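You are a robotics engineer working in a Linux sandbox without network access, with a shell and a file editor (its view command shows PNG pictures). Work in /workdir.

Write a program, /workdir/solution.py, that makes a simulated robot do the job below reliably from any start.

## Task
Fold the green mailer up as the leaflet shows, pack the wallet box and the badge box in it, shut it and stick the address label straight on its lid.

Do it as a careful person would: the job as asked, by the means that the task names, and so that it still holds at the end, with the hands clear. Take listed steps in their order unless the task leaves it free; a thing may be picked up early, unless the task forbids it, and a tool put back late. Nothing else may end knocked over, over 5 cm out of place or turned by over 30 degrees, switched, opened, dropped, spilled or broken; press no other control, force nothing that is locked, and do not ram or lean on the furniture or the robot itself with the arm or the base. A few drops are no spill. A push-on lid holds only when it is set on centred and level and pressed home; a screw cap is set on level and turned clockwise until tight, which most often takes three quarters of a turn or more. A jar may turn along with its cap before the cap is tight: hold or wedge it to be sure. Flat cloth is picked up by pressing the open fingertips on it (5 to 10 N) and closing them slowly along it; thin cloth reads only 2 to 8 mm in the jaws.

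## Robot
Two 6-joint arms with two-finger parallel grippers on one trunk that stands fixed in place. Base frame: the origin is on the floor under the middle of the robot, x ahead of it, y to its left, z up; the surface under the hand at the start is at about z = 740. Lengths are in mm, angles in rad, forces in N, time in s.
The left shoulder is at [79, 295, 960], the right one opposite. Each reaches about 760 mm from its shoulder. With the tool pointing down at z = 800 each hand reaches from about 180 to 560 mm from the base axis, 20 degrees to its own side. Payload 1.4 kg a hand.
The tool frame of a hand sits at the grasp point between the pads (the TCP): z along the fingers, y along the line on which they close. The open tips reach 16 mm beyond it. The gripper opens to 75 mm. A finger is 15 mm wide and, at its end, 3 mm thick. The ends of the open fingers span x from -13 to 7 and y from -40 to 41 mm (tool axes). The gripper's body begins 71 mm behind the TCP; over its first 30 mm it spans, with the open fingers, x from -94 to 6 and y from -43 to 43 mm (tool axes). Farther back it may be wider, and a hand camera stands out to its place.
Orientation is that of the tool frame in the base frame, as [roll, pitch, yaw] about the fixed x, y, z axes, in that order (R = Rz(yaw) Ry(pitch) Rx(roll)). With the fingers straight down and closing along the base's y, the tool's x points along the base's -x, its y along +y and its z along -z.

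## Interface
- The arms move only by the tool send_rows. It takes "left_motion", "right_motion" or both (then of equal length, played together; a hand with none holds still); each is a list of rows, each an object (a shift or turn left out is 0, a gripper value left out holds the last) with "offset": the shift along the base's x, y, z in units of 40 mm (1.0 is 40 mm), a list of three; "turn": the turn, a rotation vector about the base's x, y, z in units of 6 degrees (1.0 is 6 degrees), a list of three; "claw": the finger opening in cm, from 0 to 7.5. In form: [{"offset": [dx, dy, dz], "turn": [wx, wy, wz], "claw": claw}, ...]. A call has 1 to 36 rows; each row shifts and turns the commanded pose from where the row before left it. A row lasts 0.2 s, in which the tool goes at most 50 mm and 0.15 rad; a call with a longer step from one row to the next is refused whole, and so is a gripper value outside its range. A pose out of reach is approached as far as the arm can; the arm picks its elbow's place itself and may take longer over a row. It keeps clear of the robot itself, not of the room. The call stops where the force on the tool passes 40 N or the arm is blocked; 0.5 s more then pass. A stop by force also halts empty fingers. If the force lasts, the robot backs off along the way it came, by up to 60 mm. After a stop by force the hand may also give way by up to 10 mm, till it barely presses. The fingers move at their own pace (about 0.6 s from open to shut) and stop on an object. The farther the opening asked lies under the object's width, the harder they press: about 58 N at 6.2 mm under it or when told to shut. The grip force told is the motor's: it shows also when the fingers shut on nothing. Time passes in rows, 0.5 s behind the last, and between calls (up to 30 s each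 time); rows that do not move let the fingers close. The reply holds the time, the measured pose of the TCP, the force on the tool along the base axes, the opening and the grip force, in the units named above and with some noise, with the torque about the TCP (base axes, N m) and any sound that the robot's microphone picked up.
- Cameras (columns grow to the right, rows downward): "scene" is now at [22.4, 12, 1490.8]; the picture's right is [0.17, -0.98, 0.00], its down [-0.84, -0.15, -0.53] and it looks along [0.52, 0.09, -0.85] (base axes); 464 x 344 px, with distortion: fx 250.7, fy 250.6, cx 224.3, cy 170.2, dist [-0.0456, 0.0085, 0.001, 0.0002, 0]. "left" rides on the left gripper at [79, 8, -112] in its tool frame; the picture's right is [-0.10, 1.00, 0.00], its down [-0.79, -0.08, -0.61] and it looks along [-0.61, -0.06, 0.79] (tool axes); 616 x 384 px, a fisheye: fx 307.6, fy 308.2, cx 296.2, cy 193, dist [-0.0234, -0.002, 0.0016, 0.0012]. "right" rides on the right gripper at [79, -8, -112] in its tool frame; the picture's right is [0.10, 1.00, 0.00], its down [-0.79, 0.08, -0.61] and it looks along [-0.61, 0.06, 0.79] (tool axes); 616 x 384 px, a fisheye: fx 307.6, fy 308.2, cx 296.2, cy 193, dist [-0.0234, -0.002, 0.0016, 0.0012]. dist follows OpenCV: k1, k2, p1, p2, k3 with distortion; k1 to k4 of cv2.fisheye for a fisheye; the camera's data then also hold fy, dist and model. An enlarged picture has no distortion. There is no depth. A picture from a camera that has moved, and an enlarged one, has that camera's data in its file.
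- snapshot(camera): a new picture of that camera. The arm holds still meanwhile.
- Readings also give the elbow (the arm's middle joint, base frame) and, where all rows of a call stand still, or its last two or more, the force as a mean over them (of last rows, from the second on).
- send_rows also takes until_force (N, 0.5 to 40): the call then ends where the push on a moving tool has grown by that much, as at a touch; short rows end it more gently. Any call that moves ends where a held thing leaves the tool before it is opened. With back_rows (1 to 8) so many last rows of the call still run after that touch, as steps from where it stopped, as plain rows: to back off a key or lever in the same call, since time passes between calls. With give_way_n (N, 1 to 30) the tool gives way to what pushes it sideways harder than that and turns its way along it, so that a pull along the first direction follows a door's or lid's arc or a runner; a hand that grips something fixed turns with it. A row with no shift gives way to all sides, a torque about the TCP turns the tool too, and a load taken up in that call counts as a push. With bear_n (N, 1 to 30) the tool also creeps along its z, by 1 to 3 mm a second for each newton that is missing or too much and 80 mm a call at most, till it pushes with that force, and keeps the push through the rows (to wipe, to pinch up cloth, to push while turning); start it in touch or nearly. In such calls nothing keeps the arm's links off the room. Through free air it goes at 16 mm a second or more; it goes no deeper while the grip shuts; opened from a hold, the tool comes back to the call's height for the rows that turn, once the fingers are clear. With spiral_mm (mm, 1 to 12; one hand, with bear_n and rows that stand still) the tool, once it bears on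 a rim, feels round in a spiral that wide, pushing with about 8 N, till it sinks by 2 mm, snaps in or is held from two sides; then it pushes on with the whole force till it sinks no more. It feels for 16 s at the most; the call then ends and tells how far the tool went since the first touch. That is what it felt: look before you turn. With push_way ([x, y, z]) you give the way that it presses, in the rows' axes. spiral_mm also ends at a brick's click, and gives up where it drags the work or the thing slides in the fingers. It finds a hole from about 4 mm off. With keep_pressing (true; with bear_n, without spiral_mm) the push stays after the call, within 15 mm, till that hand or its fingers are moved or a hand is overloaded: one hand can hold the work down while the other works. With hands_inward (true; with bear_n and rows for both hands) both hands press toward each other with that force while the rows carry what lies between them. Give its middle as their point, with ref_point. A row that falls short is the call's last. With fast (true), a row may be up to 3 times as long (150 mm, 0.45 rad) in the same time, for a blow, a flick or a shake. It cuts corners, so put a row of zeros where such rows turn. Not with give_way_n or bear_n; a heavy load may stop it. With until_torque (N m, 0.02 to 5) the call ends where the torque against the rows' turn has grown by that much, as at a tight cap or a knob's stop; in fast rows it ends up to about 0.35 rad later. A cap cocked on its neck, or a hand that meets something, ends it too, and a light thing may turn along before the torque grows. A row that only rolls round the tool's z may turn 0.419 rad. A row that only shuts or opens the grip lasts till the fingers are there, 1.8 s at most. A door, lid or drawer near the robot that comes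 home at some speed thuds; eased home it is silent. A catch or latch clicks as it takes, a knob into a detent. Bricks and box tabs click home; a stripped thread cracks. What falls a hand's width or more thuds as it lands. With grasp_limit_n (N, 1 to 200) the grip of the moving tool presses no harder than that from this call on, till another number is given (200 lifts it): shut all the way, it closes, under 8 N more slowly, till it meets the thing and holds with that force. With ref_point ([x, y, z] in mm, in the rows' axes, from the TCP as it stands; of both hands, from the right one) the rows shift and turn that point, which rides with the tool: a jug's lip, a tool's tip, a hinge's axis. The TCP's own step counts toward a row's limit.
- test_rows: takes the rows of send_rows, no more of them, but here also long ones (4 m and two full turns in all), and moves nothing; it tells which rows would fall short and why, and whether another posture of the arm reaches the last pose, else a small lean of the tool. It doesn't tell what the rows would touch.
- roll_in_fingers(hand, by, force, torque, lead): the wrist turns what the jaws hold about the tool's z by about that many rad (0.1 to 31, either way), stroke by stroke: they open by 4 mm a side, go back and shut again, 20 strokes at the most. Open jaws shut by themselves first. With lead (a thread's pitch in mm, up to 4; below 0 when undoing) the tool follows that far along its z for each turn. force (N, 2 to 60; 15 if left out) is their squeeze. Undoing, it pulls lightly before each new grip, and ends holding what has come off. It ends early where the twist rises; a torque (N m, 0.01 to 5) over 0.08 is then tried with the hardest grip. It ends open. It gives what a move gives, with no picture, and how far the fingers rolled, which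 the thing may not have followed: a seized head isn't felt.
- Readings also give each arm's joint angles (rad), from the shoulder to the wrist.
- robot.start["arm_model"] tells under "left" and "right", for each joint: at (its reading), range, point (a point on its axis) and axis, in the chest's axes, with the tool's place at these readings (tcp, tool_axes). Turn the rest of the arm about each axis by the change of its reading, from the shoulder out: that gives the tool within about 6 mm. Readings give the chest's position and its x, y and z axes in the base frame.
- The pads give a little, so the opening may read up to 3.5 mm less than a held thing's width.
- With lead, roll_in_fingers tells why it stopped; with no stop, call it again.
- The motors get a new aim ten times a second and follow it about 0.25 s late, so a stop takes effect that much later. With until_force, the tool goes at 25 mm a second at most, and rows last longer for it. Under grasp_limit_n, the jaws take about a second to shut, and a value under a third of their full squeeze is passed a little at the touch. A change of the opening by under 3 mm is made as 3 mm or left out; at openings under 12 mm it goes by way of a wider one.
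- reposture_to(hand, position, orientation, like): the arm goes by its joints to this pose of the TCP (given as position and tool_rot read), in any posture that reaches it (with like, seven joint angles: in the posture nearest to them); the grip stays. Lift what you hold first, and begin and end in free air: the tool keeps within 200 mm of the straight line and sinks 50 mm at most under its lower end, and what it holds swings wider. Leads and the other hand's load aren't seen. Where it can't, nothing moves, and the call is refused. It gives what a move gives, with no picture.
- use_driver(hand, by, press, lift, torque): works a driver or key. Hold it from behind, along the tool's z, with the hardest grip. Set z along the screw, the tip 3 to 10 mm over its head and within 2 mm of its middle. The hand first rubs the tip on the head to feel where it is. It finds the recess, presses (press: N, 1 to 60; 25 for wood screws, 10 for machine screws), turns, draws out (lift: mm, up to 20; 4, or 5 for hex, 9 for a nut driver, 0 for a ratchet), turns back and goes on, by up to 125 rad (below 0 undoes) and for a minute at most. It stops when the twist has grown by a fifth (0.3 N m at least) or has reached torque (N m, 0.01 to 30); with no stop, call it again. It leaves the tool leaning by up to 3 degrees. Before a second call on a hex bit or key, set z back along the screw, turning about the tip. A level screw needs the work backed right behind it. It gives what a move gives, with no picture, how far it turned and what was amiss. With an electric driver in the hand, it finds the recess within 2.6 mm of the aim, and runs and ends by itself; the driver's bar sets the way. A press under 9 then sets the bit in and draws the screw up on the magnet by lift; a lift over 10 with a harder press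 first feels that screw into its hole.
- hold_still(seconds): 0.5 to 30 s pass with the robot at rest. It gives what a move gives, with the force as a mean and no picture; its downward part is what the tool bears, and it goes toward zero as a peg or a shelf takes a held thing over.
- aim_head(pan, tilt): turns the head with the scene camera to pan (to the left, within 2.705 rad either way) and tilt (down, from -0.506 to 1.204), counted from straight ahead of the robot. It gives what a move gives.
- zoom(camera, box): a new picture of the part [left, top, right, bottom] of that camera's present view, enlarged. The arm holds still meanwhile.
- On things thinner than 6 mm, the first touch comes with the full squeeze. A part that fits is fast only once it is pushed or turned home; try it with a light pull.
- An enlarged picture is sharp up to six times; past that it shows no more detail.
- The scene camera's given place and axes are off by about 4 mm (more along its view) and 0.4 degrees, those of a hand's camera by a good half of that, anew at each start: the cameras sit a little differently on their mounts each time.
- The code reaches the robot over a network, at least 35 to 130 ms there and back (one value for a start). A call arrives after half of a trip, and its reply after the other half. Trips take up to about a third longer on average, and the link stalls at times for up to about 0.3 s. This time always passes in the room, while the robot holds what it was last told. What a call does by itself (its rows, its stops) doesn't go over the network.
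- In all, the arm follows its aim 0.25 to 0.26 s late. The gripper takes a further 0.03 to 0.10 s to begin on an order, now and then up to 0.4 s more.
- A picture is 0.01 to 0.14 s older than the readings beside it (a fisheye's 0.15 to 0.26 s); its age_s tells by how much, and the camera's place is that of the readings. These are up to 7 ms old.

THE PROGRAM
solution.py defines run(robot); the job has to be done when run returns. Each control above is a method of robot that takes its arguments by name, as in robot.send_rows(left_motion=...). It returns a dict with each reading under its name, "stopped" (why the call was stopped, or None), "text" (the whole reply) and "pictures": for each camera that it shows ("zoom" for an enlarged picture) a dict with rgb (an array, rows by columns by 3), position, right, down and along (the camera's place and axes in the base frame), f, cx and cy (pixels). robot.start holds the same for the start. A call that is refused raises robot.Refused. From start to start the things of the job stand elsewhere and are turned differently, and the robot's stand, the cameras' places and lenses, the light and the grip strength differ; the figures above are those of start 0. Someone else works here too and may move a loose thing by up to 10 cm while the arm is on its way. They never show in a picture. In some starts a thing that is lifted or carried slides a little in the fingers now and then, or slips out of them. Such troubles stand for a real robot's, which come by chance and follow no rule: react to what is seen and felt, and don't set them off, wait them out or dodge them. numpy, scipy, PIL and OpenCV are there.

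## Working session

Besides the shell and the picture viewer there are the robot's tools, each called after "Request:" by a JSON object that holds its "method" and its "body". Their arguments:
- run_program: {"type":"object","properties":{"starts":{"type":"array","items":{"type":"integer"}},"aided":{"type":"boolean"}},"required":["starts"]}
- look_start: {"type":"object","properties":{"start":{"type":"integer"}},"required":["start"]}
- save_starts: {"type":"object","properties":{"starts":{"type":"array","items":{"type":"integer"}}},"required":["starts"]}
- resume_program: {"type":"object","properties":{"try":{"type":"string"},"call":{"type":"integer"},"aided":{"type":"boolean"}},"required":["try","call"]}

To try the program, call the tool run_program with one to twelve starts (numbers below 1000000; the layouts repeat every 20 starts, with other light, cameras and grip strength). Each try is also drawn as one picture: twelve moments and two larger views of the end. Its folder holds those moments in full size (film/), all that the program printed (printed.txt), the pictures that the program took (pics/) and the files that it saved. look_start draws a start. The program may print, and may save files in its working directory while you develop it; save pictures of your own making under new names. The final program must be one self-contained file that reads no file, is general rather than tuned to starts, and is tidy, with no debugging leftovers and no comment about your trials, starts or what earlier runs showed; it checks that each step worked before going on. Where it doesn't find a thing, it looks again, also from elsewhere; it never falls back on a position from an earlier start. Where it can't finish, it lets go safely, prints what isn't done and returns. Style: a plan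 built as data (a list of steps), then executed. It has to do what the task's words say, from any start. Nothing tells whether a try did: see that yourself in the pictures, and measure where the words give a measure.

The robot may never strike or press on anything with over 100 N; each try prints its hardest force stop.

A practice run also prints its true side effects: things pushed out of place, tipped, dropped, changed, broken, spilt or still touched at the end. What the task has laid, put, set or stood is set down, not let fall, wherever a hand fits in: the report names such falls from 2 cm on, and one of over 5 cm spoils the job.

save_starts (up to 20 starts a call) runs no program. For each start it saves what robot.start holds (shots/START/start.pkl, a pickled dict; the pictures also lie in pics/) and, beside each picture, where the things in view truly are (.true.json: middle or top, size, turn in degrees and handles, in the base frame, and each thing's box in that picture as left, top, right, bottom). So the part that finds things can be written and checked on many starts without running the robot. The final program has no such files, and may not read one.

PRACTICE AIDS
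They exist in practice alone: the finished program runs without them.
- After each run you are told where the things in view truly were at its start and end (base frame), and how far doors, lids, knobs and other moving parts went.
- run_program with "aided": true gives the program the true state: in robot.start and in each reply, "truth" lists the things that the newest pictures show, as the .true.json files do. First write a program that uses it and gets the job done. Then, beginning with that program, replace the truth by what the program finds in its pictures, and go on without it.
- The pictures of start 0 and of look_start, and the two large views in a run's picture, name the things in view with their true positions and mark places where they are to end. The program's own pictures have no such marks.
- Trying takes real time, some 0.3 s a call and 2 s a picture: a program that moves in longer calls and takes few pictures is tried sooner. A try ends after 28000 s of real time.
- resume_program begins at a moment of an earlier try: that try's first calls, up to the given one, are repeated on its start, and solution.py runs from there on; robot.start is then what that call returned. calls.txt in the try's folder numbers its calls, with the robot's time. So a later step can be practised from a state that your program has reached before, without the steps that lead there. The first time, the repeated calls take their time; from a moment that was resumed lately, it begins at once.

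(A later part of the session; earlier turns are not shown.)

```bash
cd /workdir && cat dev/b_blank.py dev/d_hands.py
```

```text
# ---------------------------------------------------------------- the flat blank

# The mailer's frame lies on the table under the middle of its base: x to the right, y toward the lid.
HALF_OUTLINE = [(10.5, -110.3), (80.3, -110.3), (80.3, -108.5), (102.5, -107), (127.3, -92.7), (127.3, -58),
                (124, -54.5), (124, -52.7), (143, -52.7), (143, -48.7), (206, -45.7), (206, 45.7), (143, 48.7),
                (143, 52.7), (124, 52.7), (124, 54.5), (127.3, 58), (127.3, 92.7), (102.5, 106.7), (80.3, 108.3),
                (80.3, 110.3), (72.5, 113), (85, 116), (97, 124), (110, 138), (121.7, 155), (121.7, 185.3),
                (72.5, 202.7), (72.5, 210), (67.5, 210), (67.5, 242), (66, 249.7), (61.6, 256.1), (55.2, 260.5),
                (47.5, 262)]
OUTLINE = np.array(HALF_OUTLINE + [(-x, y) for x, y in HALF_OUTLINE[::-1]] + [(-7.4, -102.9), (0, -99.8), (7.4, -102.9)])
CARD, WALL = 3.0, 61.0


def rim(outline, step=4.0, z=CARD):
    """Points along an anticlockwise outline, and the outward direction at each."""
    points, outward = [], []
    for a, b in zip(outline, np.roll(outline, -1, 0)):
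        length = np.linalg.norm(b - a)
        if length > 6:
            for t in np.linspace(2, length - 2, int(length / step)) / length:
                points.append([*(a + t * (b - a)), z])
                outward.append([(b - a)[1] / length, (a - b)[0] / length, 0])
    return np.array(points), np.array(outward)


def card_and_table(view):
    """Soft masks of green card and of bare table."""
    image = view.colours()
    green = np.nan_to_num(greenness(image), nan=0.03)
    masks = green > 0.05, (green < 0.015) & (np.nan_to_num(image.sum(-1)) > 150)
    return [cv2.GaussianBlur(m.astype(np.float32), (0, 0), 1.5) for m in masks]


def spot_blank(view):
    """The rough pose of the flat blank, by sliding and turning its shape over the green on the table."""
    cell = 4.0
    xs, ys = np.arange(-100, 1000, cell), np.arange(-750, 750, cell)
    green = greenness(view.from_above(pose((0, 0, TABLE)), xs, ys))
    votes = np.where(green > 0.05, 1.0, np.where(green < 0.0, -0.7, 0.0)).astype(np.float32)
    best = (0.0, None)
    for yaw in range(-180, 180, 3):
        shape = np.zeros((151, 151), np.uint8)
        corners = OUTLINE @ flat(0, 0, yaw)[:2, :2].T / cell + 75
        cv2.fillPoly(shape, [np.round(corners).astype(np.int32)], 1)
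        stamp = shape - 0.7 * (cv2.dilate(shape, np.ones((7, 7))) - shape)
        _, score, _, (col, row) = cv2.minMaxLoc(cv2.matchTemplate(votes, stamp.astype(np.float32), cv2.TM_CCORR))
        if score / shape.sum() > best[0]:
            best = (score / shape.sum(), flat(xs[col + 75], ys[row + 75], yaw))
    return best[1] if best[0] > 0.55 else None


def across(view, camera, points, outward):
    """Where rim points fall in a picture, and the outward direction across the rim there."""
    at = view.project(points, camera)
    along = view.project(points + np.cross((0, 0, 1), outward), camera) - at
    normal = np.column_stack([along[:, 1], -along[:, 0]]) / (np.linalg.norm(along, axis=1)[:, None] + 1e-9)
    return at, normal * np.sign(((view.project(points + outward, camera) - at) * normal).sum(1))[:, None]


def sight_blank(view, blank, slop):
    """The camera's pose in the flat blank's frame and its covariance, from the blank's outline.

    slop is how far (degrees) the camera may point from where the view has it."""
    points, outward = rim(OUTLINE)
    card, table = card_and_table(view)
    image = view.colours()
    shade = np.ascontiguousarray(image[..., 1] - image[..., 0])
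    guess = inv(blank) @ view.pose

    def agreement(camera):
        inner = sample(card, view.project((points - 5 * outward)[None, ::3], camera))
        return np.nansum(inner * sample(table, view.project((points + 5 * outward)[None, ::3], camera)))

    turns = np.radians(np.arange(-slop, slop + 0.1, 1.0))
    camera = max((guess @ pose(rot=from_vector((a, b, c))) for a in turns for b in turns for c in turns[::2]),
                 key=agreement)
    trust = np.diag([0.003] * 3 + [100] * 3)
    for reach in (14, 10, 7, 5, 3, 3, 3):
        at, normal = across(view, camera, points, outward)
        offsets = np.arange(-reach - 3, reach + 3.01, 0.25)
        lines = at[:, None] + offsets[None, :, None] * normal[:, None]
        profile = sample(shade, lines)
        fall = np.nan_to_num(profile[:, 8:-16] - profile[:, 16:-8])
        fall *= (sample(card, lines)[:, :-24] > 0.6) & (sample(table, lines)[:, 24:] > 0.6)
        peak = fall.argmax(1)
        found = (fall.max(1) > 6) & (peak > 0) & (peak < fall.shape[1] - 1)
        seen = offsets[12:-12][peak]
        probes = np.diag([0.1] * 3 + [0.0005] * 3)
        jac = np.column_stack([((view.project(points, nudged(camera, d)) - at) * normal).sum(1) / d.max()
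                               for d in probes])
        step = np.zeros(6)
        for _ in range(8):
            weights = found / (1 + ((seen - jac @ step) / (reach / 5)) ** 2)
            information = jac.T @ (jac * weights[:, None]) + trust
            step = np.linalg.solve(information, jac.T @ (weights * seen) - trust @ gap(guess, camera))
        camera = nudged(camera, step)
    agreeing = found & (np.abs(seen - jac @ step) < 1.2)
    if agreeing.sum() < 70 or agreeing.sum() < 0.7 * found.sum():
        return None
    return camera, np.linalg.inv(information) * 1.5


def level(t):
    """The pose on the table that is nearest to t."""
    return flat(t[0, 3], t[1, 3], yaw_of(t))


class Calibration:
    """Finds the arms' joint errors, the cameras' mounts and the blank's pose from sightings of the blank."""

    WOBBLE = np.radians([0.1, 0.1, 0.05, 0.18, 0.13, 0.18])

    def __init__(self, rig, blank):
        self.rig, self.blank, self.sightings = rig, blank, []
        self.first_seen = np.r_[blank[:2, 3], yaw_of(blank), TABLE]

    def add(self, side, view):
        arm = self.rig.arms[side]
        first = sum(s[0] is arm for s in self.sightings) < 2
        sighting = sight_blank(view, self.blank, 8 if first else 3)
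        if sighting is not None:
            self.sightings.append((arm, arm.q.copy(), arm.slack.copy(), *sighting))
            self.solve()
        return sighting is not None

    def solve(self):
        arms = list(self.rig.arms.values())
        size = len(Arm.USUAL)
        usual = np.r_[Arm.USUAL, Arm.USUAL, self.first_seen]
        spread = np.r_[Arm.SPREAD, Arm.SPREAD, 4, 4, 0.3, 0.2]
        x = usual.copy()

        def camera(x, arm, q, slack):
            errors = x[size * arms.index(arm):][:size]
            return inv(flat(*x[-4:])) @ arm.true_tool(q, slack, errors) @ arm.lens(errors)

        for _ in range(3):
            information, pull = np.diag(spread ** -2.0), (usual - x) / spread**2
            for arm, q, slack, seen, covariance in self.sightings:
                now, jac = camera(x, arm, q, slack), np.zeros((6, len(x)))
                own = size * arms.index(arm)
                for i in [*range(own, own + size), -4, -3, -2, -1]:
                    probe = np.eye(len(x))[i] * spread[i] * 0.01
                    jac[:, i] = gap(now, camera(x + probe, arm, q, slack)) / probe[i]
                wobble = jac[:, own:own + 6] * self.WOBBLE
                weight = np.linalg.inv(covariance + wobble @ wobble.T + np.diag([0.2] * 3 + [1e-6] * 3))
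                information += jac.T @ weight @ jac
                pull += jac.T @ weight @ gap(now, seen)
            x += np.linalg.solve(information, pull)
        self.blank = flat(*x[-4:])
        for i, arm in enumerate(arms):
            arm.errors = x[size * i:][:size]
            arm.restart()


# ---------------------------------------------------------------- the hands at work

ROTATIONS = all_rotations()
OTHER = {"left": "right", "right": "left"}
ENOUGH = 0.05


class Stage(NamedTuple):
    """A moment of a push: where the fingertips are, the way they push, and the mailer's shape then."""
    tip: np.ndarray
    way: np.ndarray
    mailer: Mailer
    touched: tuple = ()
    fit: object = None


class Hands:
    """Finds poses and ways for the hands that keep clear of what is on the table."""

    def __init__(self, rig, mailer=None):
        self.rig, self.arms, self.mailer, self.things = rig, rig.arms, mailer, {}
        self.floor, self.room, self.latched = CARD, AMPLE, set()
        self.near = self.left = self.label = self.pinch = self.stuck = None

    def need(self, room, what):
        self.room = min(self.room, room)
        if room < ENOUGH:
            raise Trouble(f"there is no room to {what}")

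    def solids(self, mailer=None):
        mailer, things = mailer or self.mailer, list(self.things.values())
        if mailer is None:
            return things
        return mailer.solids() + [block("base", mailer.place @ pose((0, 12, 0)), (85, 52, self.floor))] * (self.floor > CARD) + things

    def filled(self, side):
        arm = self.arms[side]
        return filling(arm, arm.aim, arm.width)

    def home(self, side):
        return hand((265, 455 * self.arms[side].sign, 960))

    def travel(self, side, goal, claw=0.0):
        """Through free air to a pose, by way of poses above the start and the goal if need be."""
        arm = self.arms[side]
        stops = [arm.aim, goal, self.home(side)]
        for end in (arm.aim, goal):
            stops += [raised(end, h) for h in (40, 90, 160)] + [end @ pose((0, 0, -d)) for d in (40, 90)]
            stops += [pose(d) @ end for d in ((0, 80 * arm.sign, 30), (-60, 0, 50), (0, 130 * arm.sign, 120))]
        stops += [hand((x, y * arm.sign, z), (lean, -lean * arm.sign, -1), (-1, arm.sign, 0))
                  for x, y, z, lean in ((300, 220, 920, 0.2), (330, 120, 1000, 0.6), (430, 280, 920, 0.5))]
        q, room = arm.solve(np.array(stops))
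        q = q[(room > 0.08) | (np.arange(len(q)) < 2)]
        solids, other = self.solids(), self.filled(OTHER[side])

        def toll(first, second, count):
            tools = arm.forward(np.linspace(q[first], q[second], count, axis=1))[0]
            scores = np.minimum(*[ease(arm, tools, width, solids, other=other) for width in (claw, arm.width)])
            if side == "right" and self.pinch:
                label = carry(tools, inv(self.pinch.grip)[:3, 3])
                scores = np.min([scores] + [(solid.distance(label) - 45) / 15 for solid in (TOP, *ROBOT, *solids)], 0)
            scores = scores.clip(-2)
            lengths = np.linalg.norm(np.diff(carry(tools, TIP), axis=1), axis=-1).sum(1)
            lengths += 60 * np.abs(q[first] - q[second]).max(1)
            narrows = (scores[:, [0, -1]].min(1) - scores.min(1)) * (scores.min(1) < 1.3)
            return 40 + lengths * (1 + 30 * np.exp(-4 * scores).mean(1)) + 1500 * narrows

        costs, checked = np.zeros((len(q), len(q))), set()
        costs[np.triu_indices(len(q), 1)] = toll(*np.triu_indices(len(q), 1), 7)
        while True:
            before, route = dijkstra(costs, directed=False, indices=1, return_predecessors=True)[1], [0]
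            while route[-1] != 1:
                route.append(before[route[-1]])
            fresh = {tuple(sorted(leg)) for leg in zip(route, route[1:])} - checked
            if not fresh:
                break
            checked |= fresh
            first, second = np.array(list(fresh)).T
            costs[first, second] = toll(first, second, 50)
        marks = []
        for a, b in zip(q[route], q[route[1:]]):
            count = int(np.abs(b - a).max() / 0.085) + 2
            marks += [Mark(tool) for tool in arm.forward(np.linspace(a, b, count)[1:])[0]]
            marks.append(marks[-1])
        marks[len(marks) // 3] = marks[len(marks) // 3]._replace(claw=claw)
        arm.load = np.zeros(6)
        self.rig.move({side: marks}, step=45)
        arm.learn_friction()

    def draw_back(self, *sides):
        for side in sides or SIDES:
            if np.linalg.norm(gap(self.arms[side].aim, self.home(side))[:3]) > 30:
                self.travel(side, self.home(side))

    def clear(self, upset=False):
        """Let go of the mailer and take both hands out of the way. After an upset, any hand may still hold it."""
        for side in sorted(SIDES, key=lambda side: np.linalg.norm(self.arms[side].wanted)) * 3:
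            arm = self.arms[side]
            try:
                if arm.tip()[2] < TABLE + 190 and (upset or np.linalg.norm(arm.wanted) > 0.5):
                    keeps = not upset or arm.width > 60 or (side == "right" and self.pinch)
                    loose = Mark(arm.tool(), None if keeps else min(arm.width + 22, 75), rows=3)
                    self.rig.move({side: [loose, arm.tool() @ pose((0, 0, -45))]}, step=12)
                self.draw_back(side)
            except Trouble:
                upset = True
        for side in SIDES:
            if self.arms[side].adrift:
                self.rig.anchor(side)

    def rate(self, side, paths, widths, shapes=None, touched=(), other=None):
        """The least ease along each of several paths (paths by moments)."""
        q, room = self.arms[side].solve(paths)
        scores = np.minimum(np.minimum(room.min(1) / 0.2, (1.2 - np.abs(np.diff(q, axis=1)).max((1, 2))) / 0.3), AMPLE)
        for i, width in enumerate(np.broadcast_to(widths, paths.shape[1])):
            left = scores > -0.3
            scores[left] = np.minimum(scores[left], ease(
                self.arms[side], paths[left, i], width, self.solids(shapes and shapes[i]), touched, True, other))
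        return scores

    def lay_out(self, side, stages, other=None):
        """Poses in which the shut fingertips go through the stages, and the least ease among them."""
        tools, scores = [], []
        for stage in stages:
            reach = np.abs(stage.way @ ROTATIONS[:, :, :2]) @ (5.5, 2.5)
            tools.append(holding(ROTATIONS, TIP, stage.tip - reach[:, None] * stage.way))
            fits = np.minimum(stage.fit(ROTATIONS), AMPLE) if stage.fit else np.full(len(ROTATIONS), AMPLE)
            fits[fits > -0.5] = np.minimum(fits[fits > -0.5], ease(
                self.arms[side], tools[-1][fits > -0.5], 0, self.solids(stage.mailer), stage.touched, True, other))
            scores.append(fits)
        chain, least = thread(np.array(scores), ROTATIONS)
        return np.array(tools)[np.arange(len(chain)), chain], least

    def find_hold(self, side, spots, shapes, other, width=0):
        """The best pose in which to press on one of some spots of the blank, and its ease.

        With a width, the two fingertips press side by side, so that the blank can't turn about them."""
        rots = ROTATIONS[ROTATIONS[:, 2, 2] < -0.45]
        if width:
            rots = np.concatenate([self.mailer.place[:3, :3] @ turn(UP, yaw) @ turn((0, 1, 0), np.arange(-50, 51, 10))
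                                   @ pointing() for yaw in (0, -20, 20, 180, 160, 200)])
        arm, options = self.arms[side], []
        for x, y in spots:
            tools = hand_on(rots, self.mailer.at("base", x, y, self.floor))
            scores = ease(arm, raised(tools, 25), width, self.solids(), tips=True, other=other)
            for solids, others in [([], other)] + [(self.solids(shape), None) for shape in shapes]:
                left = scores > -0.3
                scores[left] = np.minimum(scores[left], ease(arm, tools[left], width, solids, ("base",), True, others))
            merits = np.minimum(scores, 1.3) - 0.4 * rots[:, 2, 2] - 0.04 * len(options)
            options.append((merits.max(), Mark(tools[merits.argmax()], width), scores[merits.argmax()]))
            if merits.max() > 1.55:
                break
        return max(options, key=lambda option: option[0])[1:]

    def press(self, side, hold, force=24.0):
        """Set the fingertips down and bear on them."""
        self.travel(side, raised(hold.tool, 25), hold.claw)
        self.bear(side, hold.tool, force)

    def bear(self, side, tool, force):
        force = min(force, strongest(self.arms[side], tool))
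        self.rig.move({side: [raised(tool, 6), Mark(tool, force=-2 * UP, rows=4),
                              Mark(tool, force=-force * UP, rows=5)]}, step=8)

    def let_go(self, side, height=25):
        arm = self.arms[side]
        self.rig.move({side: [Mark(arm.tool(), rows=2), raised(arm.tool(), height)]}, step=12)


class Idle:
    """A rig that only pretends to move, and sees nothing."""

    def __init__(self, rig):
        self.arms, self.scene, self.heard = copy.deepcopy(rig.arms), rig.scene, ""

    def move(self, paths, *_, **__):
        for side, path in paths.items():
            arm = self.arms[side]
            for mark in (mark if isinstance(mark, Mark) else Mark(mark) for mark in path):
                arm.aim, arm.wanted = mark.tool, np.asarray(mark.force, float)
                arm.width = arm.width if mark.claw is None else mark.claw

    def wait(self, *_):
        pass

    def look(self, *_):
        raise Trouble("nothing is seen in a rehearsal")

    follow, settle, zoom = move, wait, look


class Rehearsal(Hands):
    """Goes through a step with the mailer at some place, moving nothing, to learn how much room it has."""

    def __init__(self, hands, place):
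        vars(self).update(vars(hands), things=dict(hands.things), latched=set(hands.latched), room=AMPLE)
        self.rig, self.mailer = Idle(hands.rig), hands.mailer.moved(place)
        self.arms = self.rig.arms

    def travel(self, side, goal, claw=0.0):
        self.rig.move({side: [Mark(goal, claw)]})

    def room_for(self, act, *args):
        try:
            act(self, *args)
        except Trouble:
            pass
        return self.room


def hand_on(rots, place):
    """Poses in which the shut fingertips rest on a level surface at a place."""
    return holding(rots, TIP, place + (np.abs(rots[..., 2, :2]) @ (5.5, 2.5))[..., None] * UP)
```

```bash
cd /workdir && cat dev/c_model.py dev/c_sight.py dev/c_things.py
```

```text
# ---------------------------------------------------------------- the mailer in space

def mailer_panels():
    """Each panel's parent, outline on the flat blank, and a point on and the way across its crease."""
    def box(x0, x1, y0, y1):
        return [(x0, y0), (x1, y0), (x1, y1), (x0, y1)]

    panels = {
        "base": (None, box(-83.1, 83.1, -51.5, 51.5), (0, 0), (0, 1)),
        "front wall": ("base", box(-80, 80, -110.3, -51.5), (0, -51.5), (0, -1)),
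        "back wall": ("base", box(-80, 80, 51.5, 111), (0, 51.5), (0, 1)),
        "lid": ("back wall", box(-72, 72, 111, 210.5), (0, 111), (0, 1)),
        "flap": ("lid", [(-67.5, 210.5), (67.5, 210.5), (67.5, 248), (61, 258), (50, 262), (-50, 262), (-61, 258),
                         (-67.5, 248)], (0, 210.5), (0, 1))}
    ear = [(79.8, 54.5), (127.3, 55.5), (127.3, 92.7), (102.5, 107), (79.8, 108.4)]
    right_half = {
        "front ear": ("front wall", [(x, -y) for x, y in ear[::-1]], (79.8, -80)),
        "back ear": ("back wall", ear, (79.8, 80)),
        "outer wall": ("base", box(83.1, 142.3, -52.7, 52.7), (83.1, 0)),
        "wall top": ("outer wall", box(142.3, 149.1, -50, 50), (142.3, 0)),
        "inner wall": ("wall top", [(149.1, -48.5), (206, -45.7), (206, 45.7), (149.1, 48.5)], (149.1, 0)),
        "wing": ("lid", [(71.5, 113), (86, 116), (100, 126), (121.7, 155), (121.7, 185.3), (71.5, 203)], (71.5, 160))}
    for side, way in (("left", -1), ("right", 1)):
        for name, (parent, outline, (x, y)) in right_half.items():
            panels[f"{side} {name}"] = (parent if parent in panels else f"{side} {parent}",
                                        [(way * a, b) for a, b in outline[::way]], (way * x, y), (way, 0))
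    return {name: (parent, np.array(outline, float), np.array([*at, CARD / 2]), np.array([*out, 0.0]))
            for name, (parent, outline, at, out) in panels.items()}


PANELS = mailer_panels()
WAY = {"left": -1, "right": 1}


class Solid:
    """A convex outline with a thickness: from low to high along the z of its frame."""

    def __init__(self, name, frame, outline, low, high):
        self.name, self.frame, self.outline, self.low, self.high = name, frame, np.array(outline, float), low, high
        edges = np.roll(self.outline, -1, 0) - self.outline
        normals = np.c_[unit(edges[:, ::-1] * (1, -1)), np.zeros(len(edges))]
        planes = np.vstack([normals, UP]) @ frame[:3, :3].T
        offsets = np.r_[(normals[:, :2] * self.outline).sum(1), (low + high) / 2] + planes @ frame[:3, 3]
        self.planes, self.offsets = planes.astype(np.float32), offsets.astype(np.float32)[:, None]

    def corners(self):
        return carry(self.frame, [(x, y, z) for z in (self.low, self.high) for x, y in self.outline])

    def distance(self, points):
        """How far points lie outside it (roughly, near its corners)."""
        d = self.planes @ np.reshape(points, (-1, 3)).T - self.offsets
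        aside, over = d[:-1].max(0), np.abs(d[-1]) - (self.high - self.low) / 2
        outside = np.sqrt(np.maximum(aside, 0) ** 2 + np.maximum(over, 0) ** 2)
        return (outside + np.minimum(np.maximum(aside, over), 0)).reshape(np.shape(points)[:-1])


def block(name, frame, size, low=0.0):
    x, y = size[0] / 2, size[1] / 2
    return Solid(name, frame, [(-x, -y), (x, -y), (x, y), (-x, y)], low, size[2])


class Mailer:
    """Where the mailer lies and how far (degrees) each crease is folded."""

    def __init__(self, place, angles=None):
        self.place, self.angles = place, {name: 0.0 for name in PANELS} | (angles or {})
        self.frames = {None: place}
        for name, (parent, _, at, out) in PANELS.items():
            self.frames[name] = self.frames[parent] @ about(at, np.cross(out, UP), self.angles[name])

    def folded(self, angles):
        return Mailer(self.place, self.angles | angles)

    def moved(self, place):
        return Mailer(place, self.angles)

    def at(self, panel, x, y, z=CARD / 2):
        """Where a point of the flat blank is now."""
        return carry(self.frames[panel], (x, y, z))

    def way(self, direction, panel="base"):
        return np.asarray(direction, float) @ self.frames[panel][:3, :3].T

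    def solids(self):
        return [Solid(name, self.frames[name], outline, 0, CARD) for name, (_, outline, _, _) in PANELS.items()]


# ---------------------------------------------------------------- keeping clear

def hand_balls():
    """Balls (x, y, z, radius) in the tool frame that fill one shut finger, and those that fill the rest of a hand."""
    finger = []
    for z in (15, 8, 0, -9, -20, -32, -45):
        radius = np.interp(z, (-45, -5, 16), (11, 3, 1.25))
        low, high = np.interp(z, (-45, -20, 16), (-70, -38, -4)) + 1.4 * radius, 7 - radius
        finger += [(x, radius, z, radius) for x in np.linspace(low, high, int((high - low) / 14) + 2)]
    body = [(x, y, -72, 17) for x in (-9, -44, -78) for y in (-28, 0, 28)]
    body += [(-44, 0, -105, 31), (-44, 0, -135, 31), (-44, 0, -166, 36), (8, 0, -122, 10), (32, 0, -122, 10),
             (56, 0, -122, 10), (84, 0, -121, 22)]
    return np.array(finger), np.array(body, float)


FINGER, BODY = hand_balls()
FINGERS = 2 * len(FINGER)
ARM_RADII = np.array([35, 40, 36, 36, 38, 48, 42, 42])
RADII = np.r_[FINGER[:, 3], FINGER[:, 3], BODY[:, 3], ARM_RADII]
# The gap wanted around each ball: small near the fingertips, which are meant to touch things.
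WANTED = np.r_[np.tile(0.2 * np.linalg.norm(FINGER[:, :3] - TIP, axis=1), 2).clip(0, 10),
               [12] * len(BODY), [15] * len(ARM_RADII)]
# Toward the other arm the robot wants more room around each wrist motor.
SHY = RADII + 22 * (np.arange(len(RADII)) == FINGERS + len(BODY))
TOP = block("table", pose(), (4000, 4000, TABLE))
ROBOT = [block("robot", pose((0, 0, 0)), (312, 860, 905))] + \
        [block("robot", pose((60, y, 0)), (90, 90, 1000), low=880) for y in (-300, 300)]
COARSE = np.r_[0:FINGERS:3, FINGERS:len(RADII)]
AMPLE = 1.5


def balls(arm, tools, width):
    """The middles of the balls that fill an arm, for tool poses and an opening."""
    own = np.vstack([(FINGER[:, :3] + (0, width / 2, 0)) * (1, way, 1) for way in (1, -1)] + [BODY[:, :3]])
    root, elbow, knuckle, _, motor = np.moveaxis(arm.forward(arm.solve(tools)[0])[1], -2, 0)
    links = [motor] + [knuckle + (elbow - knuckle) * t for t in np.linspace(0, 1, 5)]
    links += [elbow + (root - elbow) * t for t in (0.3, 0.6)]
    return np.concatenate([carry(tools, own), np.stack(links, -2)], -2)


def filling(arm, tools, width=0.0):
    """Balls (x, y, z, radius) that fill an arm in all of some poses."""
    points = balls(arm, tools, width)[..., COARSE, :].reshape(-1, 3)
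    return np.c_[points, np.resize(SHY[COARSE], len(points))]


def ease(arm, tools, width, solids, touched=(), tips=False, other=None):
    """How easily an arm takes tool poses: 1 where joints and gaps have the room wanted, below 0 where they lack it.

    The fingers may meet the solids named in touched, and with tips their ends may meet anything.
    other is the other arm's filling."""
    shape, tools = tools.shape[:-2], tools.reshape(-1, 4, 4)
    q, room = arm.solve(tools)
    score = np.min([np.minimum(room / 0.2, AMPLE)] + [0.2 + np.abs(q - bad).max(1) / 0.4 for bad in arm.shunned], 0)
    left = np.flatnonzero(score > -0.5)
    points = np.swapaxes(balls(arm, tools[left], width), 0, 1).astype(np.float32)
    wanted = WANTED if tips else np.maximum(WANTED, 10)
    for solid in [TOP, *ROBOT, *solids]:
        counted = wanted > 1.5
        counted[:FINGERS] &= solid.name not in touched
        counted[-2:] &= solid.name != "robot"
        gaps = solid.distance(points[counted]) - RADII[counted, None]
        found = ((gaps - 8) / 24 if solid.name == "robot" else gaps / wanted[counted, None]).min(0)
        score[left] = np.minimum(score[left], found)
        if tips and (found < -0.5).any():
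            left, points = left[found > -0.5], points[:, found > -0.5]
    for ball in COARSE if other is not None and len(left) else ():
        low, high = points[ball].min(0), points[ball].max(0)
        near = other[np.linalg.norm(other[:, :3] - other[:, :3].clip(low, high), axis=1) < other[:, 3] + SHY[ball] + 32]
        if len(near):
            apart = (cdist(near[:, :3], points[ball]) - near[:, 3:]).min(0)
            score[left] = np.minimum(score[left], (apart - SHY[ball] - 8) / 16)
    return score.reshape(shape)


def strongest(arm, tool):
    """The hardest downward push at a pose: the arm is aimed beyond it, neither too far nor into the robot."""
    q = arm.solve(tool)[0]
    _, points, axes = arm.chain(q)
    levers = np.cross(axes, carry(tool, TIP) - points)
    wind = -levers[:, 2] / arm.STIFFNESS
    forces = np.linspace(0, min(112 / np.linalg.norm(wind @ levers), 0.38 / np.linalg.norm(wind @ axes)), 12)
    aims = arm.forward(q + forces[:, None] * wind)[0]
    return forces[(ROBOT[0].distance(balls(arm, aims, 0)) - RADII)[:, :-2].min(1) > 8].max(initial=2)


def all_rotations(steepest=80):
    """Tool rotations, evenly spread, that lean from straight down by at most so many degrees."""
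    rots = []
    for lean in range(0, steepest + 1, 10):
        for heading in np.linspace(0, 360, max(1, round(30 * np.sin(np.radians(lean)))), endpoint=False):
            rots += list(turn(UP, heading) @ turn((0, 1, 0), lean) @ turn(UP, np.arange(0, 360, 20) - heading)
                         @ pointing())
    return np.array(rots)


def thread(scores, rots, step=25):
    """The best chain of rotations, one for each row of scores, with no turn over step degrees between two rows."""
    usable = np.flatnonzero(scores.max(0) > min(0, scores.max(1).min() - 0.1))
    scores, flat_rots = scores[:, usable], rots[usable].reshape(-1, 9).astype(np.float32)
    turns = np.degrees(np.arccos(np.clip((flat_rots @ flat_rots.T - 1) / 2, -1, 1)))
    turns = np.where(turns > step, 1e4, turns * 0.004)
    costs, trail = np.exp(-3 * scores.clip(-2)), []
    total = costs[0]
    for cost in costs[1:]:
        options = total[:, None] + turns
        trail.append(options.argmin(0))
        total = options.min(0) + cost
    chain = [total.argmin()]
    for back in trail[::-1]:
        chain.insert(0, back[chain[0]])
    return usable[chain], scores[np.arange(len(chain)), chain].min()


# ---------------------------------------------------------------- seeing how the mailer is folded

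HINGES = list(PANELS)[1:]


def panel_faces(name):
    """The faces of a panel, anticlockwise from outside, and how green each is: cut edges are pale, and slots dark."""
    outline = PANELS[name][1]
    creases = [(at[:2], out[:2]) for other, (parent, _, at, out) in PANELS.items() if parent and name in (other, parent)]
    faces = [([(*p, CARD) for p in outline], 1), ([(*p, 0) for p in outline[::-1]], 1)]
    if name == "base":
        faces += [([(x + a, b, CARD + 0.1) for a, b in ((-2, -9), (2, -9), (2, 8), (-2, 8))], 0) for x in (-77, 77)]
    for a, b in zip(outline, np.roll(outline, -1, 0)):
        creased = any(abs((a - at) @ out) + abs((b - at) @ out) < 3 for at, out in creases)
        faces.append(([(*a, 0), (*b, 0), (*b, CARD), (*a, CARD)], 1 if creased else 0.3))
    return [(list(PANELS).index(name), corners + corners[-1:] * (8 - len(corners)), green) for corners, green in faces]


OWNERS, CORNERS, GREEN = map(np.array, zip(*[face for name in PANELS for face in panel_faces(name)]))


def ramp(value, low, high):
    return np.clip((value - low) / (high - low), 0, 1).astype(np.float32)


class Tints:
    """For each pixel, how surely it shows green card, something yellow, dark or white, or the wooden table."""

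    def __init__(self, view):
        image, self.known = cv2.GaussianBlur(view.rgb.astype(np.float32), (0, 0), 0.5), view.hidden == 0
        total = image.sum(-1) + 15
        lead = (image[..., 1] - image[..., ::2].max(-1)) / total
        full = np.median(lead[lead > 0.04]) if (lead > 0.04).any() else 0.12
        self.green = ramp(lead / max(full, 0.08), 0.1, 0.7)
        warm = (lead < 0.01) & (image[..., 0] - image[..., 2] > 0.045 * total) & (total > 200)
        ratio = (image + 5) / ((np.median(image[warm], 0) if warm.any() else np.array([180, 160, 125])) + 5)
        cool, light = np.log(ratio[..., 2] / ratio[..., 0]), ratio.mean(-1)
        self.yellow = ramp(-cool, 0.35, 0.65) * ramp(light, 0.25, 0.4)
        self.dark = ramp(light, 0.8, 0.45) * ramp(cool - np.minimum(light - 0.4, 0), 0.05, 0.2) * (1 - self.green)
        self.white = ramp(light, 0.7, 0.95) * ramp(cool, 0.12, 0.24) * (1 - self.green)
        self.wood = np.clip(1 - self.green - self.yellow - self.dark - self.white, 0, 1) * ramp(light, 0.25, 0.4)

    def votes(self, tint):
        """For each pixel: 1 for the tint, -1 for card or table, 0 for what is hidden or may be print."""
        return (getattr(self, tint) - self.wood - self.green * (tint != "green")) * self.known


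def closed(mask, size):
    return cv2.morphologyEx(mask, cv2.MORPH_CLOSE, cv2.getStructuringElement(cv2.MORPH_ELLIPSE, (size, size)))


def opened(mask, size):
    return 1 - closed(1 - mask, size)


def draw(view, mailer):
    """Where an enlarged picture would show the mailer's green."""
    frames = inv(view.pose) @ np.array([mailer.frames[name] for name in PANELS])
    corners = carry(frames[OWNERS], CORNERS)
    normals = np.cross(corners[:, 1] - corners[:, 0], corners[:, 2] - corners[:, 1])
    offsets = (normals * corners[:, 0]).sum(1)
    at = corners[..., :2] / corners[..., 2:] * view.focal + view.centre
    size = view.rgb.shape[1::-1]
    low, high = np.clip(at.min(1), 0, size).astype(int), np.clip(at.max(1) + 2, 0, size).astype(int)
    u, v = [((np.arange(n) - c) / f).astype(np.float32) for n, c, f in zip(size, view.centre, view.focal)]
    nearness, green = np.zeros((2, *size[::-1]), np.float32)
    for i in np.flatnonzero((offsets < 0) & (high > low).all(1)):
        (left, top), (right, bottom) = low[i], high[i]
        inside = np.zeros((bottom - top, right - left), np.uint8)
        cv2.fillConvexPoly(inside, np.round((at[i] - low[i]) * 16).astype(np.int32), 1, shift=4)
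        a, b, c = (normals[i] / offsets[i]).tolist()
        near = np.minimum(a * u[left:right] + (b * v[top:bottom, None] + c), 1 / corners[i, :, 2].min(), dtype=np.float32)
        shown = (inside > 0) & (near > nearness[top:bottom, left:right])
        np.copyto(nearness[top:bottom, left:right], near, where=shown)
        np.copyto(green[top:bottom, left:right], GREEN[i], where=shown)
    return green


class Fit:
    """Matches the mailer's model to an enlarged picture. A state is x, y, yaw and the angle of each crease.

    Where the picture is marked, the leaflet is behind the mailer: white isn't card there, and green may be print."""

    STEPS = np.r_[0.6, 0.6, 0.25, [0.5 if name in ("back wall", "lid") else 1.0 for name in HINGES]]
    LEAST = np.array([-4 if "wall" in name else -24 for name in HINGES])

    def __init__(self, view, expected, unsure, latched):
        tints = Tints(view)
        others = closed(opened(np.clip(2 * (tints.yellow + tints.dark + tints.white * tints.known), 0, 1), 5), 15)
        self.view, self.seen, self.bare = view, tints.green, 1 - cv2.dilate(others, np.ones((3, 3)))
        self.floor = -tints.known.astype(np.float32)
        self.expected = np.r_[expected.place[:2, 3], yaw_of(expected.place), [expected.angles[name] for name in HINGES]]
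        self.spread = np.r_[200, 200, 60, [50 if name in unsure else 4 for name in HINGES]]
        self.loose = [3 + i for i, name in enumerate(HINGES) if name not in latched]
        # The outside of the lid is printed, so only its outline counts once it shows.
        self.grain = 15 if expected.angles["lid"] > 45 else 1
        self.seen = closed(self.seen, self.grain)

    def drawn(self, state):
        green = draw(self.view, self.mailer(state))
        return closed(green, self.grain) if self.grain > 1 else green

    @staticmethod
    def mailer(state):
        return Mailer(flat(*state[:3]), dict(zip(HINGES, state[3:])))

    def wrong(self, drawn, blur):
        return cv2.GaussianBlur(np.maximum(drawn - self.seen, self.floor) * self.bare, (0, 0), blur)

    def misfit(self, state, blur):
        every = max(1, int(blur))
        return self.wrong(self.drawn(state), blur)[::every, ::every].ravel() * every * 0.45

    def cost(self, state):
        wrong = self.misfit(state, 1.0)
        return wrong @ wrong + 8 * np.log1p(((state - self.expected) / self.spread) ** 2 / 8).sum()

    def refine(self, state, free, blurs):
        state = state.copy()
        for blur in blurs:
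            probes = np.diag(self.STEPS * blur)[free]
            jac = np.array([(self.misfit(state + d, blur) - self.misfit(state - d, blur)) / (2 * d.sum()) for d in probes])
            for _ in range(3):
                off = ((state - self.expected) / self.spread)[free]
                pull = 1 / (1 + off**2 / 8) / self.spread[free] ** 2
                change = np.linalg.solve(jac @ jac.T + np.diag(pull + 0.1 / probes.sum(1) ** 2),
                                         -jac @ self.misfit(state, blur) - pull * off * self.spread[free])
                state[free] += change
                state[3:] = state[3:].clip(self.LEAST, 145)
        return state

    def sweep(self, state, index):
        """The best state that differs from this one in a single crease."""
        angles = np.r_[state[index], np.arange(self.LEAST[index - 3] // 6 * 6 + 6, 110, 3.0)]
        return min((np.r_[state[:index], angle, state[index + 1:]] for angle in angles), key=self.cost)

    def best(self, shifts):
        """How badly the best state fits, and its mailer; shifts (x, y and rad) tell where to begin."""
        place, unsure = [0, 1, 2], [i for i in self.loose if self.spread[i] > 10]
        guesses = [self.expected + np.r_[x, y, np.degrees(yaw), np.zeros(len(HINGES))] for x, y, yaw in shifts]
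        state = min((self.refine(guess, place, (12, 6, 3)) for guess in guesses), key=self.cost)
        for swept in (unsure, unsure, self.loose):
            for index in swept:
                state = self.sweep(state, index)
            state = min(state, self.refine(state, place + self.loose, (3, 1.5)), key=self.cost)
        drawn = self.drawn(state)
        wrong = self.wrong(drawn, 1.5) * cv2.dilate(drawn, np.ones((13, 13)))
        return (wrong**2).sum() / ((drawn * self.bare).sum() + 1), self.mailer(state)


# ---------------------------------------------------------------- seeing the other things

GOODS = {"wallet box": (85, 52, 18), "badge box": (80, 45, 17)}
COLOURS = {"wallet box": "dark", "badge box": "yellow"}
LABEL, FEEDER = (60, 85, 0), (120, 118, 75)
ON_LID = pose((20, 0, WALL))
CELL = 4.0
XS, YS = np.arange(-100, 1100, CELL), np.arange(-850, 950, CELL)


def laid_out(view, image, z=TABLE):
    """An image of a view's size laid out on a level plane; rows follow YS and columns XS."""
    x, y = np.meshgrid(XS, YS)
    return np.nan_to_num(sample(image.astype(np.float32), view.project(np.stack([x, y, 0 * x + z], -1))))


def hide(view, points, radii=None):
    """Note that balls, or else the hull of the points, cover part of a view."""
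    at = view.project(points).clip(-5000, 5000).astype(np.int32)
    if radii is None:
        cv2.fillConvexPoly(view.hidden, cv2.convexHull(at), 1)
        return
    depths = carry(inv(view.pose), points)[:, 2]
    for place, depth, radius in zip(at.tolist(), depths, radii):
        if depth > radius:
            cv2.circle(view.hidden, place, int(view.focal[0] * radius / depth + 1), 1, -1)


def spot(layers, yaws, z=TABLE):
    """Slide and turn outlines over laid-out votes. Gives the best pose and its score, which is 1 at most."""
    half = int(max(np.linalg.norm(outline, axis=1).max() for _, outline in layers) / CELL) + 5
    best = (-1.0, None)
    for yaw in yaws:
        total = 0
        for votes, outline in layers:
            shape = np.zeros((2 * half + 1,) * 2, np.uint8)
            cv2.fillPoly(shape, [np.round(outline @ flat(0, 0, yaw)[:2, :2].T / CELL + half).astype(np.int32)], 1)
            stamp = shape - 0.7 * (cv2.dilate(shape, np.ones((7, 7))) - shape)
            total = total + cv2.matchTemplate(votes, stamp.astype(np.float32), cv2.TM_CCORR) / (shape + stamp * (stamp < 0) * -1).sum()
        _, score, _, (col, row) = cv2.minMaxLoc(total / len(layers))
        if score > best[0]:
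            best = (score, flat(XS[col + half], YS[row + half], yaw, z))
    return best[::-1]


def match(view, votes, corners, guess):
    """Slide and turn a convex thing till it covers the most votes. Gives its pose and the mean vote on it."""
    def covered(place):
        shape = np.zeros(votes.shape, np.uint8)
        at = view.project(carry(place, corners)).clip(-2000, 2000)
        cv2.fillConvexPoly(shape, cv2.convexHull(np.round(at * 16).astype(np.int32)), 255, cv2.LINE_AA, 4)
        return (votes * shape).sum(), shape.sum() + 1

    moves = np.array([(x, y, 0, 0, 0, yaw / 45) for x in (0, -1, 1) for y in (0, -1, 1) for yaw in (0, -1, 1)])
    for step in (8, 8, 4, 4, 2, 2, 1, 1, 0.5, 0.5, 0.25):
        guess = max((nudged(guess, move * step) for move in moves), key=lambda place: covered(place)[0])
    return guess, np.divide(*covered(guess))


def table_edges(view):
    """The x of the table's near edge and the y of its left one."""
    tints = Tints(view)
    top = laid_out(view, (tints.wood + tints.green + tints.yellow - 0.5) * tints.known)
    near = XS[top[np.abs(YS - 100) < 350][:, XS < 450].sum(0)[::-1].cumsum()[::-1].argmax()]
    return near, YS[YS > 0][top[YS > 0][:, np.abs(XS - near - 200) < 180].sum(1).cumsum().argmax()]


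def spot_leaflet(view, blank):
    """The pose of the white leaflet that stands behind the flat blank, 60 mm behind its foot."""
    tints, within = Tints(view), (np.abs(XS - blank[0, 3] - 470) < 220) * (np.abs(YS - 50) < 550)[:, None]
    paper = np.minimum(4 * tints.white + tints.green, 1)
    votes = laid_out(view, (paper - 3 * (1 - paper) * tints.wood) * tints.known) * within
    return spot([(votes, block("leaflet", pose(), (420, 120, 0)).outline)], range(-102, -77, 3))


def spot_label(view, within):
    tints, top = Tints(view), TABLE + FEEDER[2]
    white, dark = (laid_out(view, (2 * tint - 1) * tints.known, top) * within for tint in (tints.white, tints.dark))
    around = np.array([(-60, -19), (-32, -19), (-32, 44), (32, 44), (32, -19), (60, -19), (60, 99), (-60, 99)])
    return spot([(white, block("label", pose(), LABEL).outline), (dark, around)], range(-180, 180, 5), top)


def spot_box(view, name, within):
    size = GOODS[name]
    votes = laid_out(view, Tints(view).votes(COLOURS[name]), TABLE + size[2] / 2) * within
    return spot([(votes, block(name, pose(), size).outline)], range(0, 180, 6))
```

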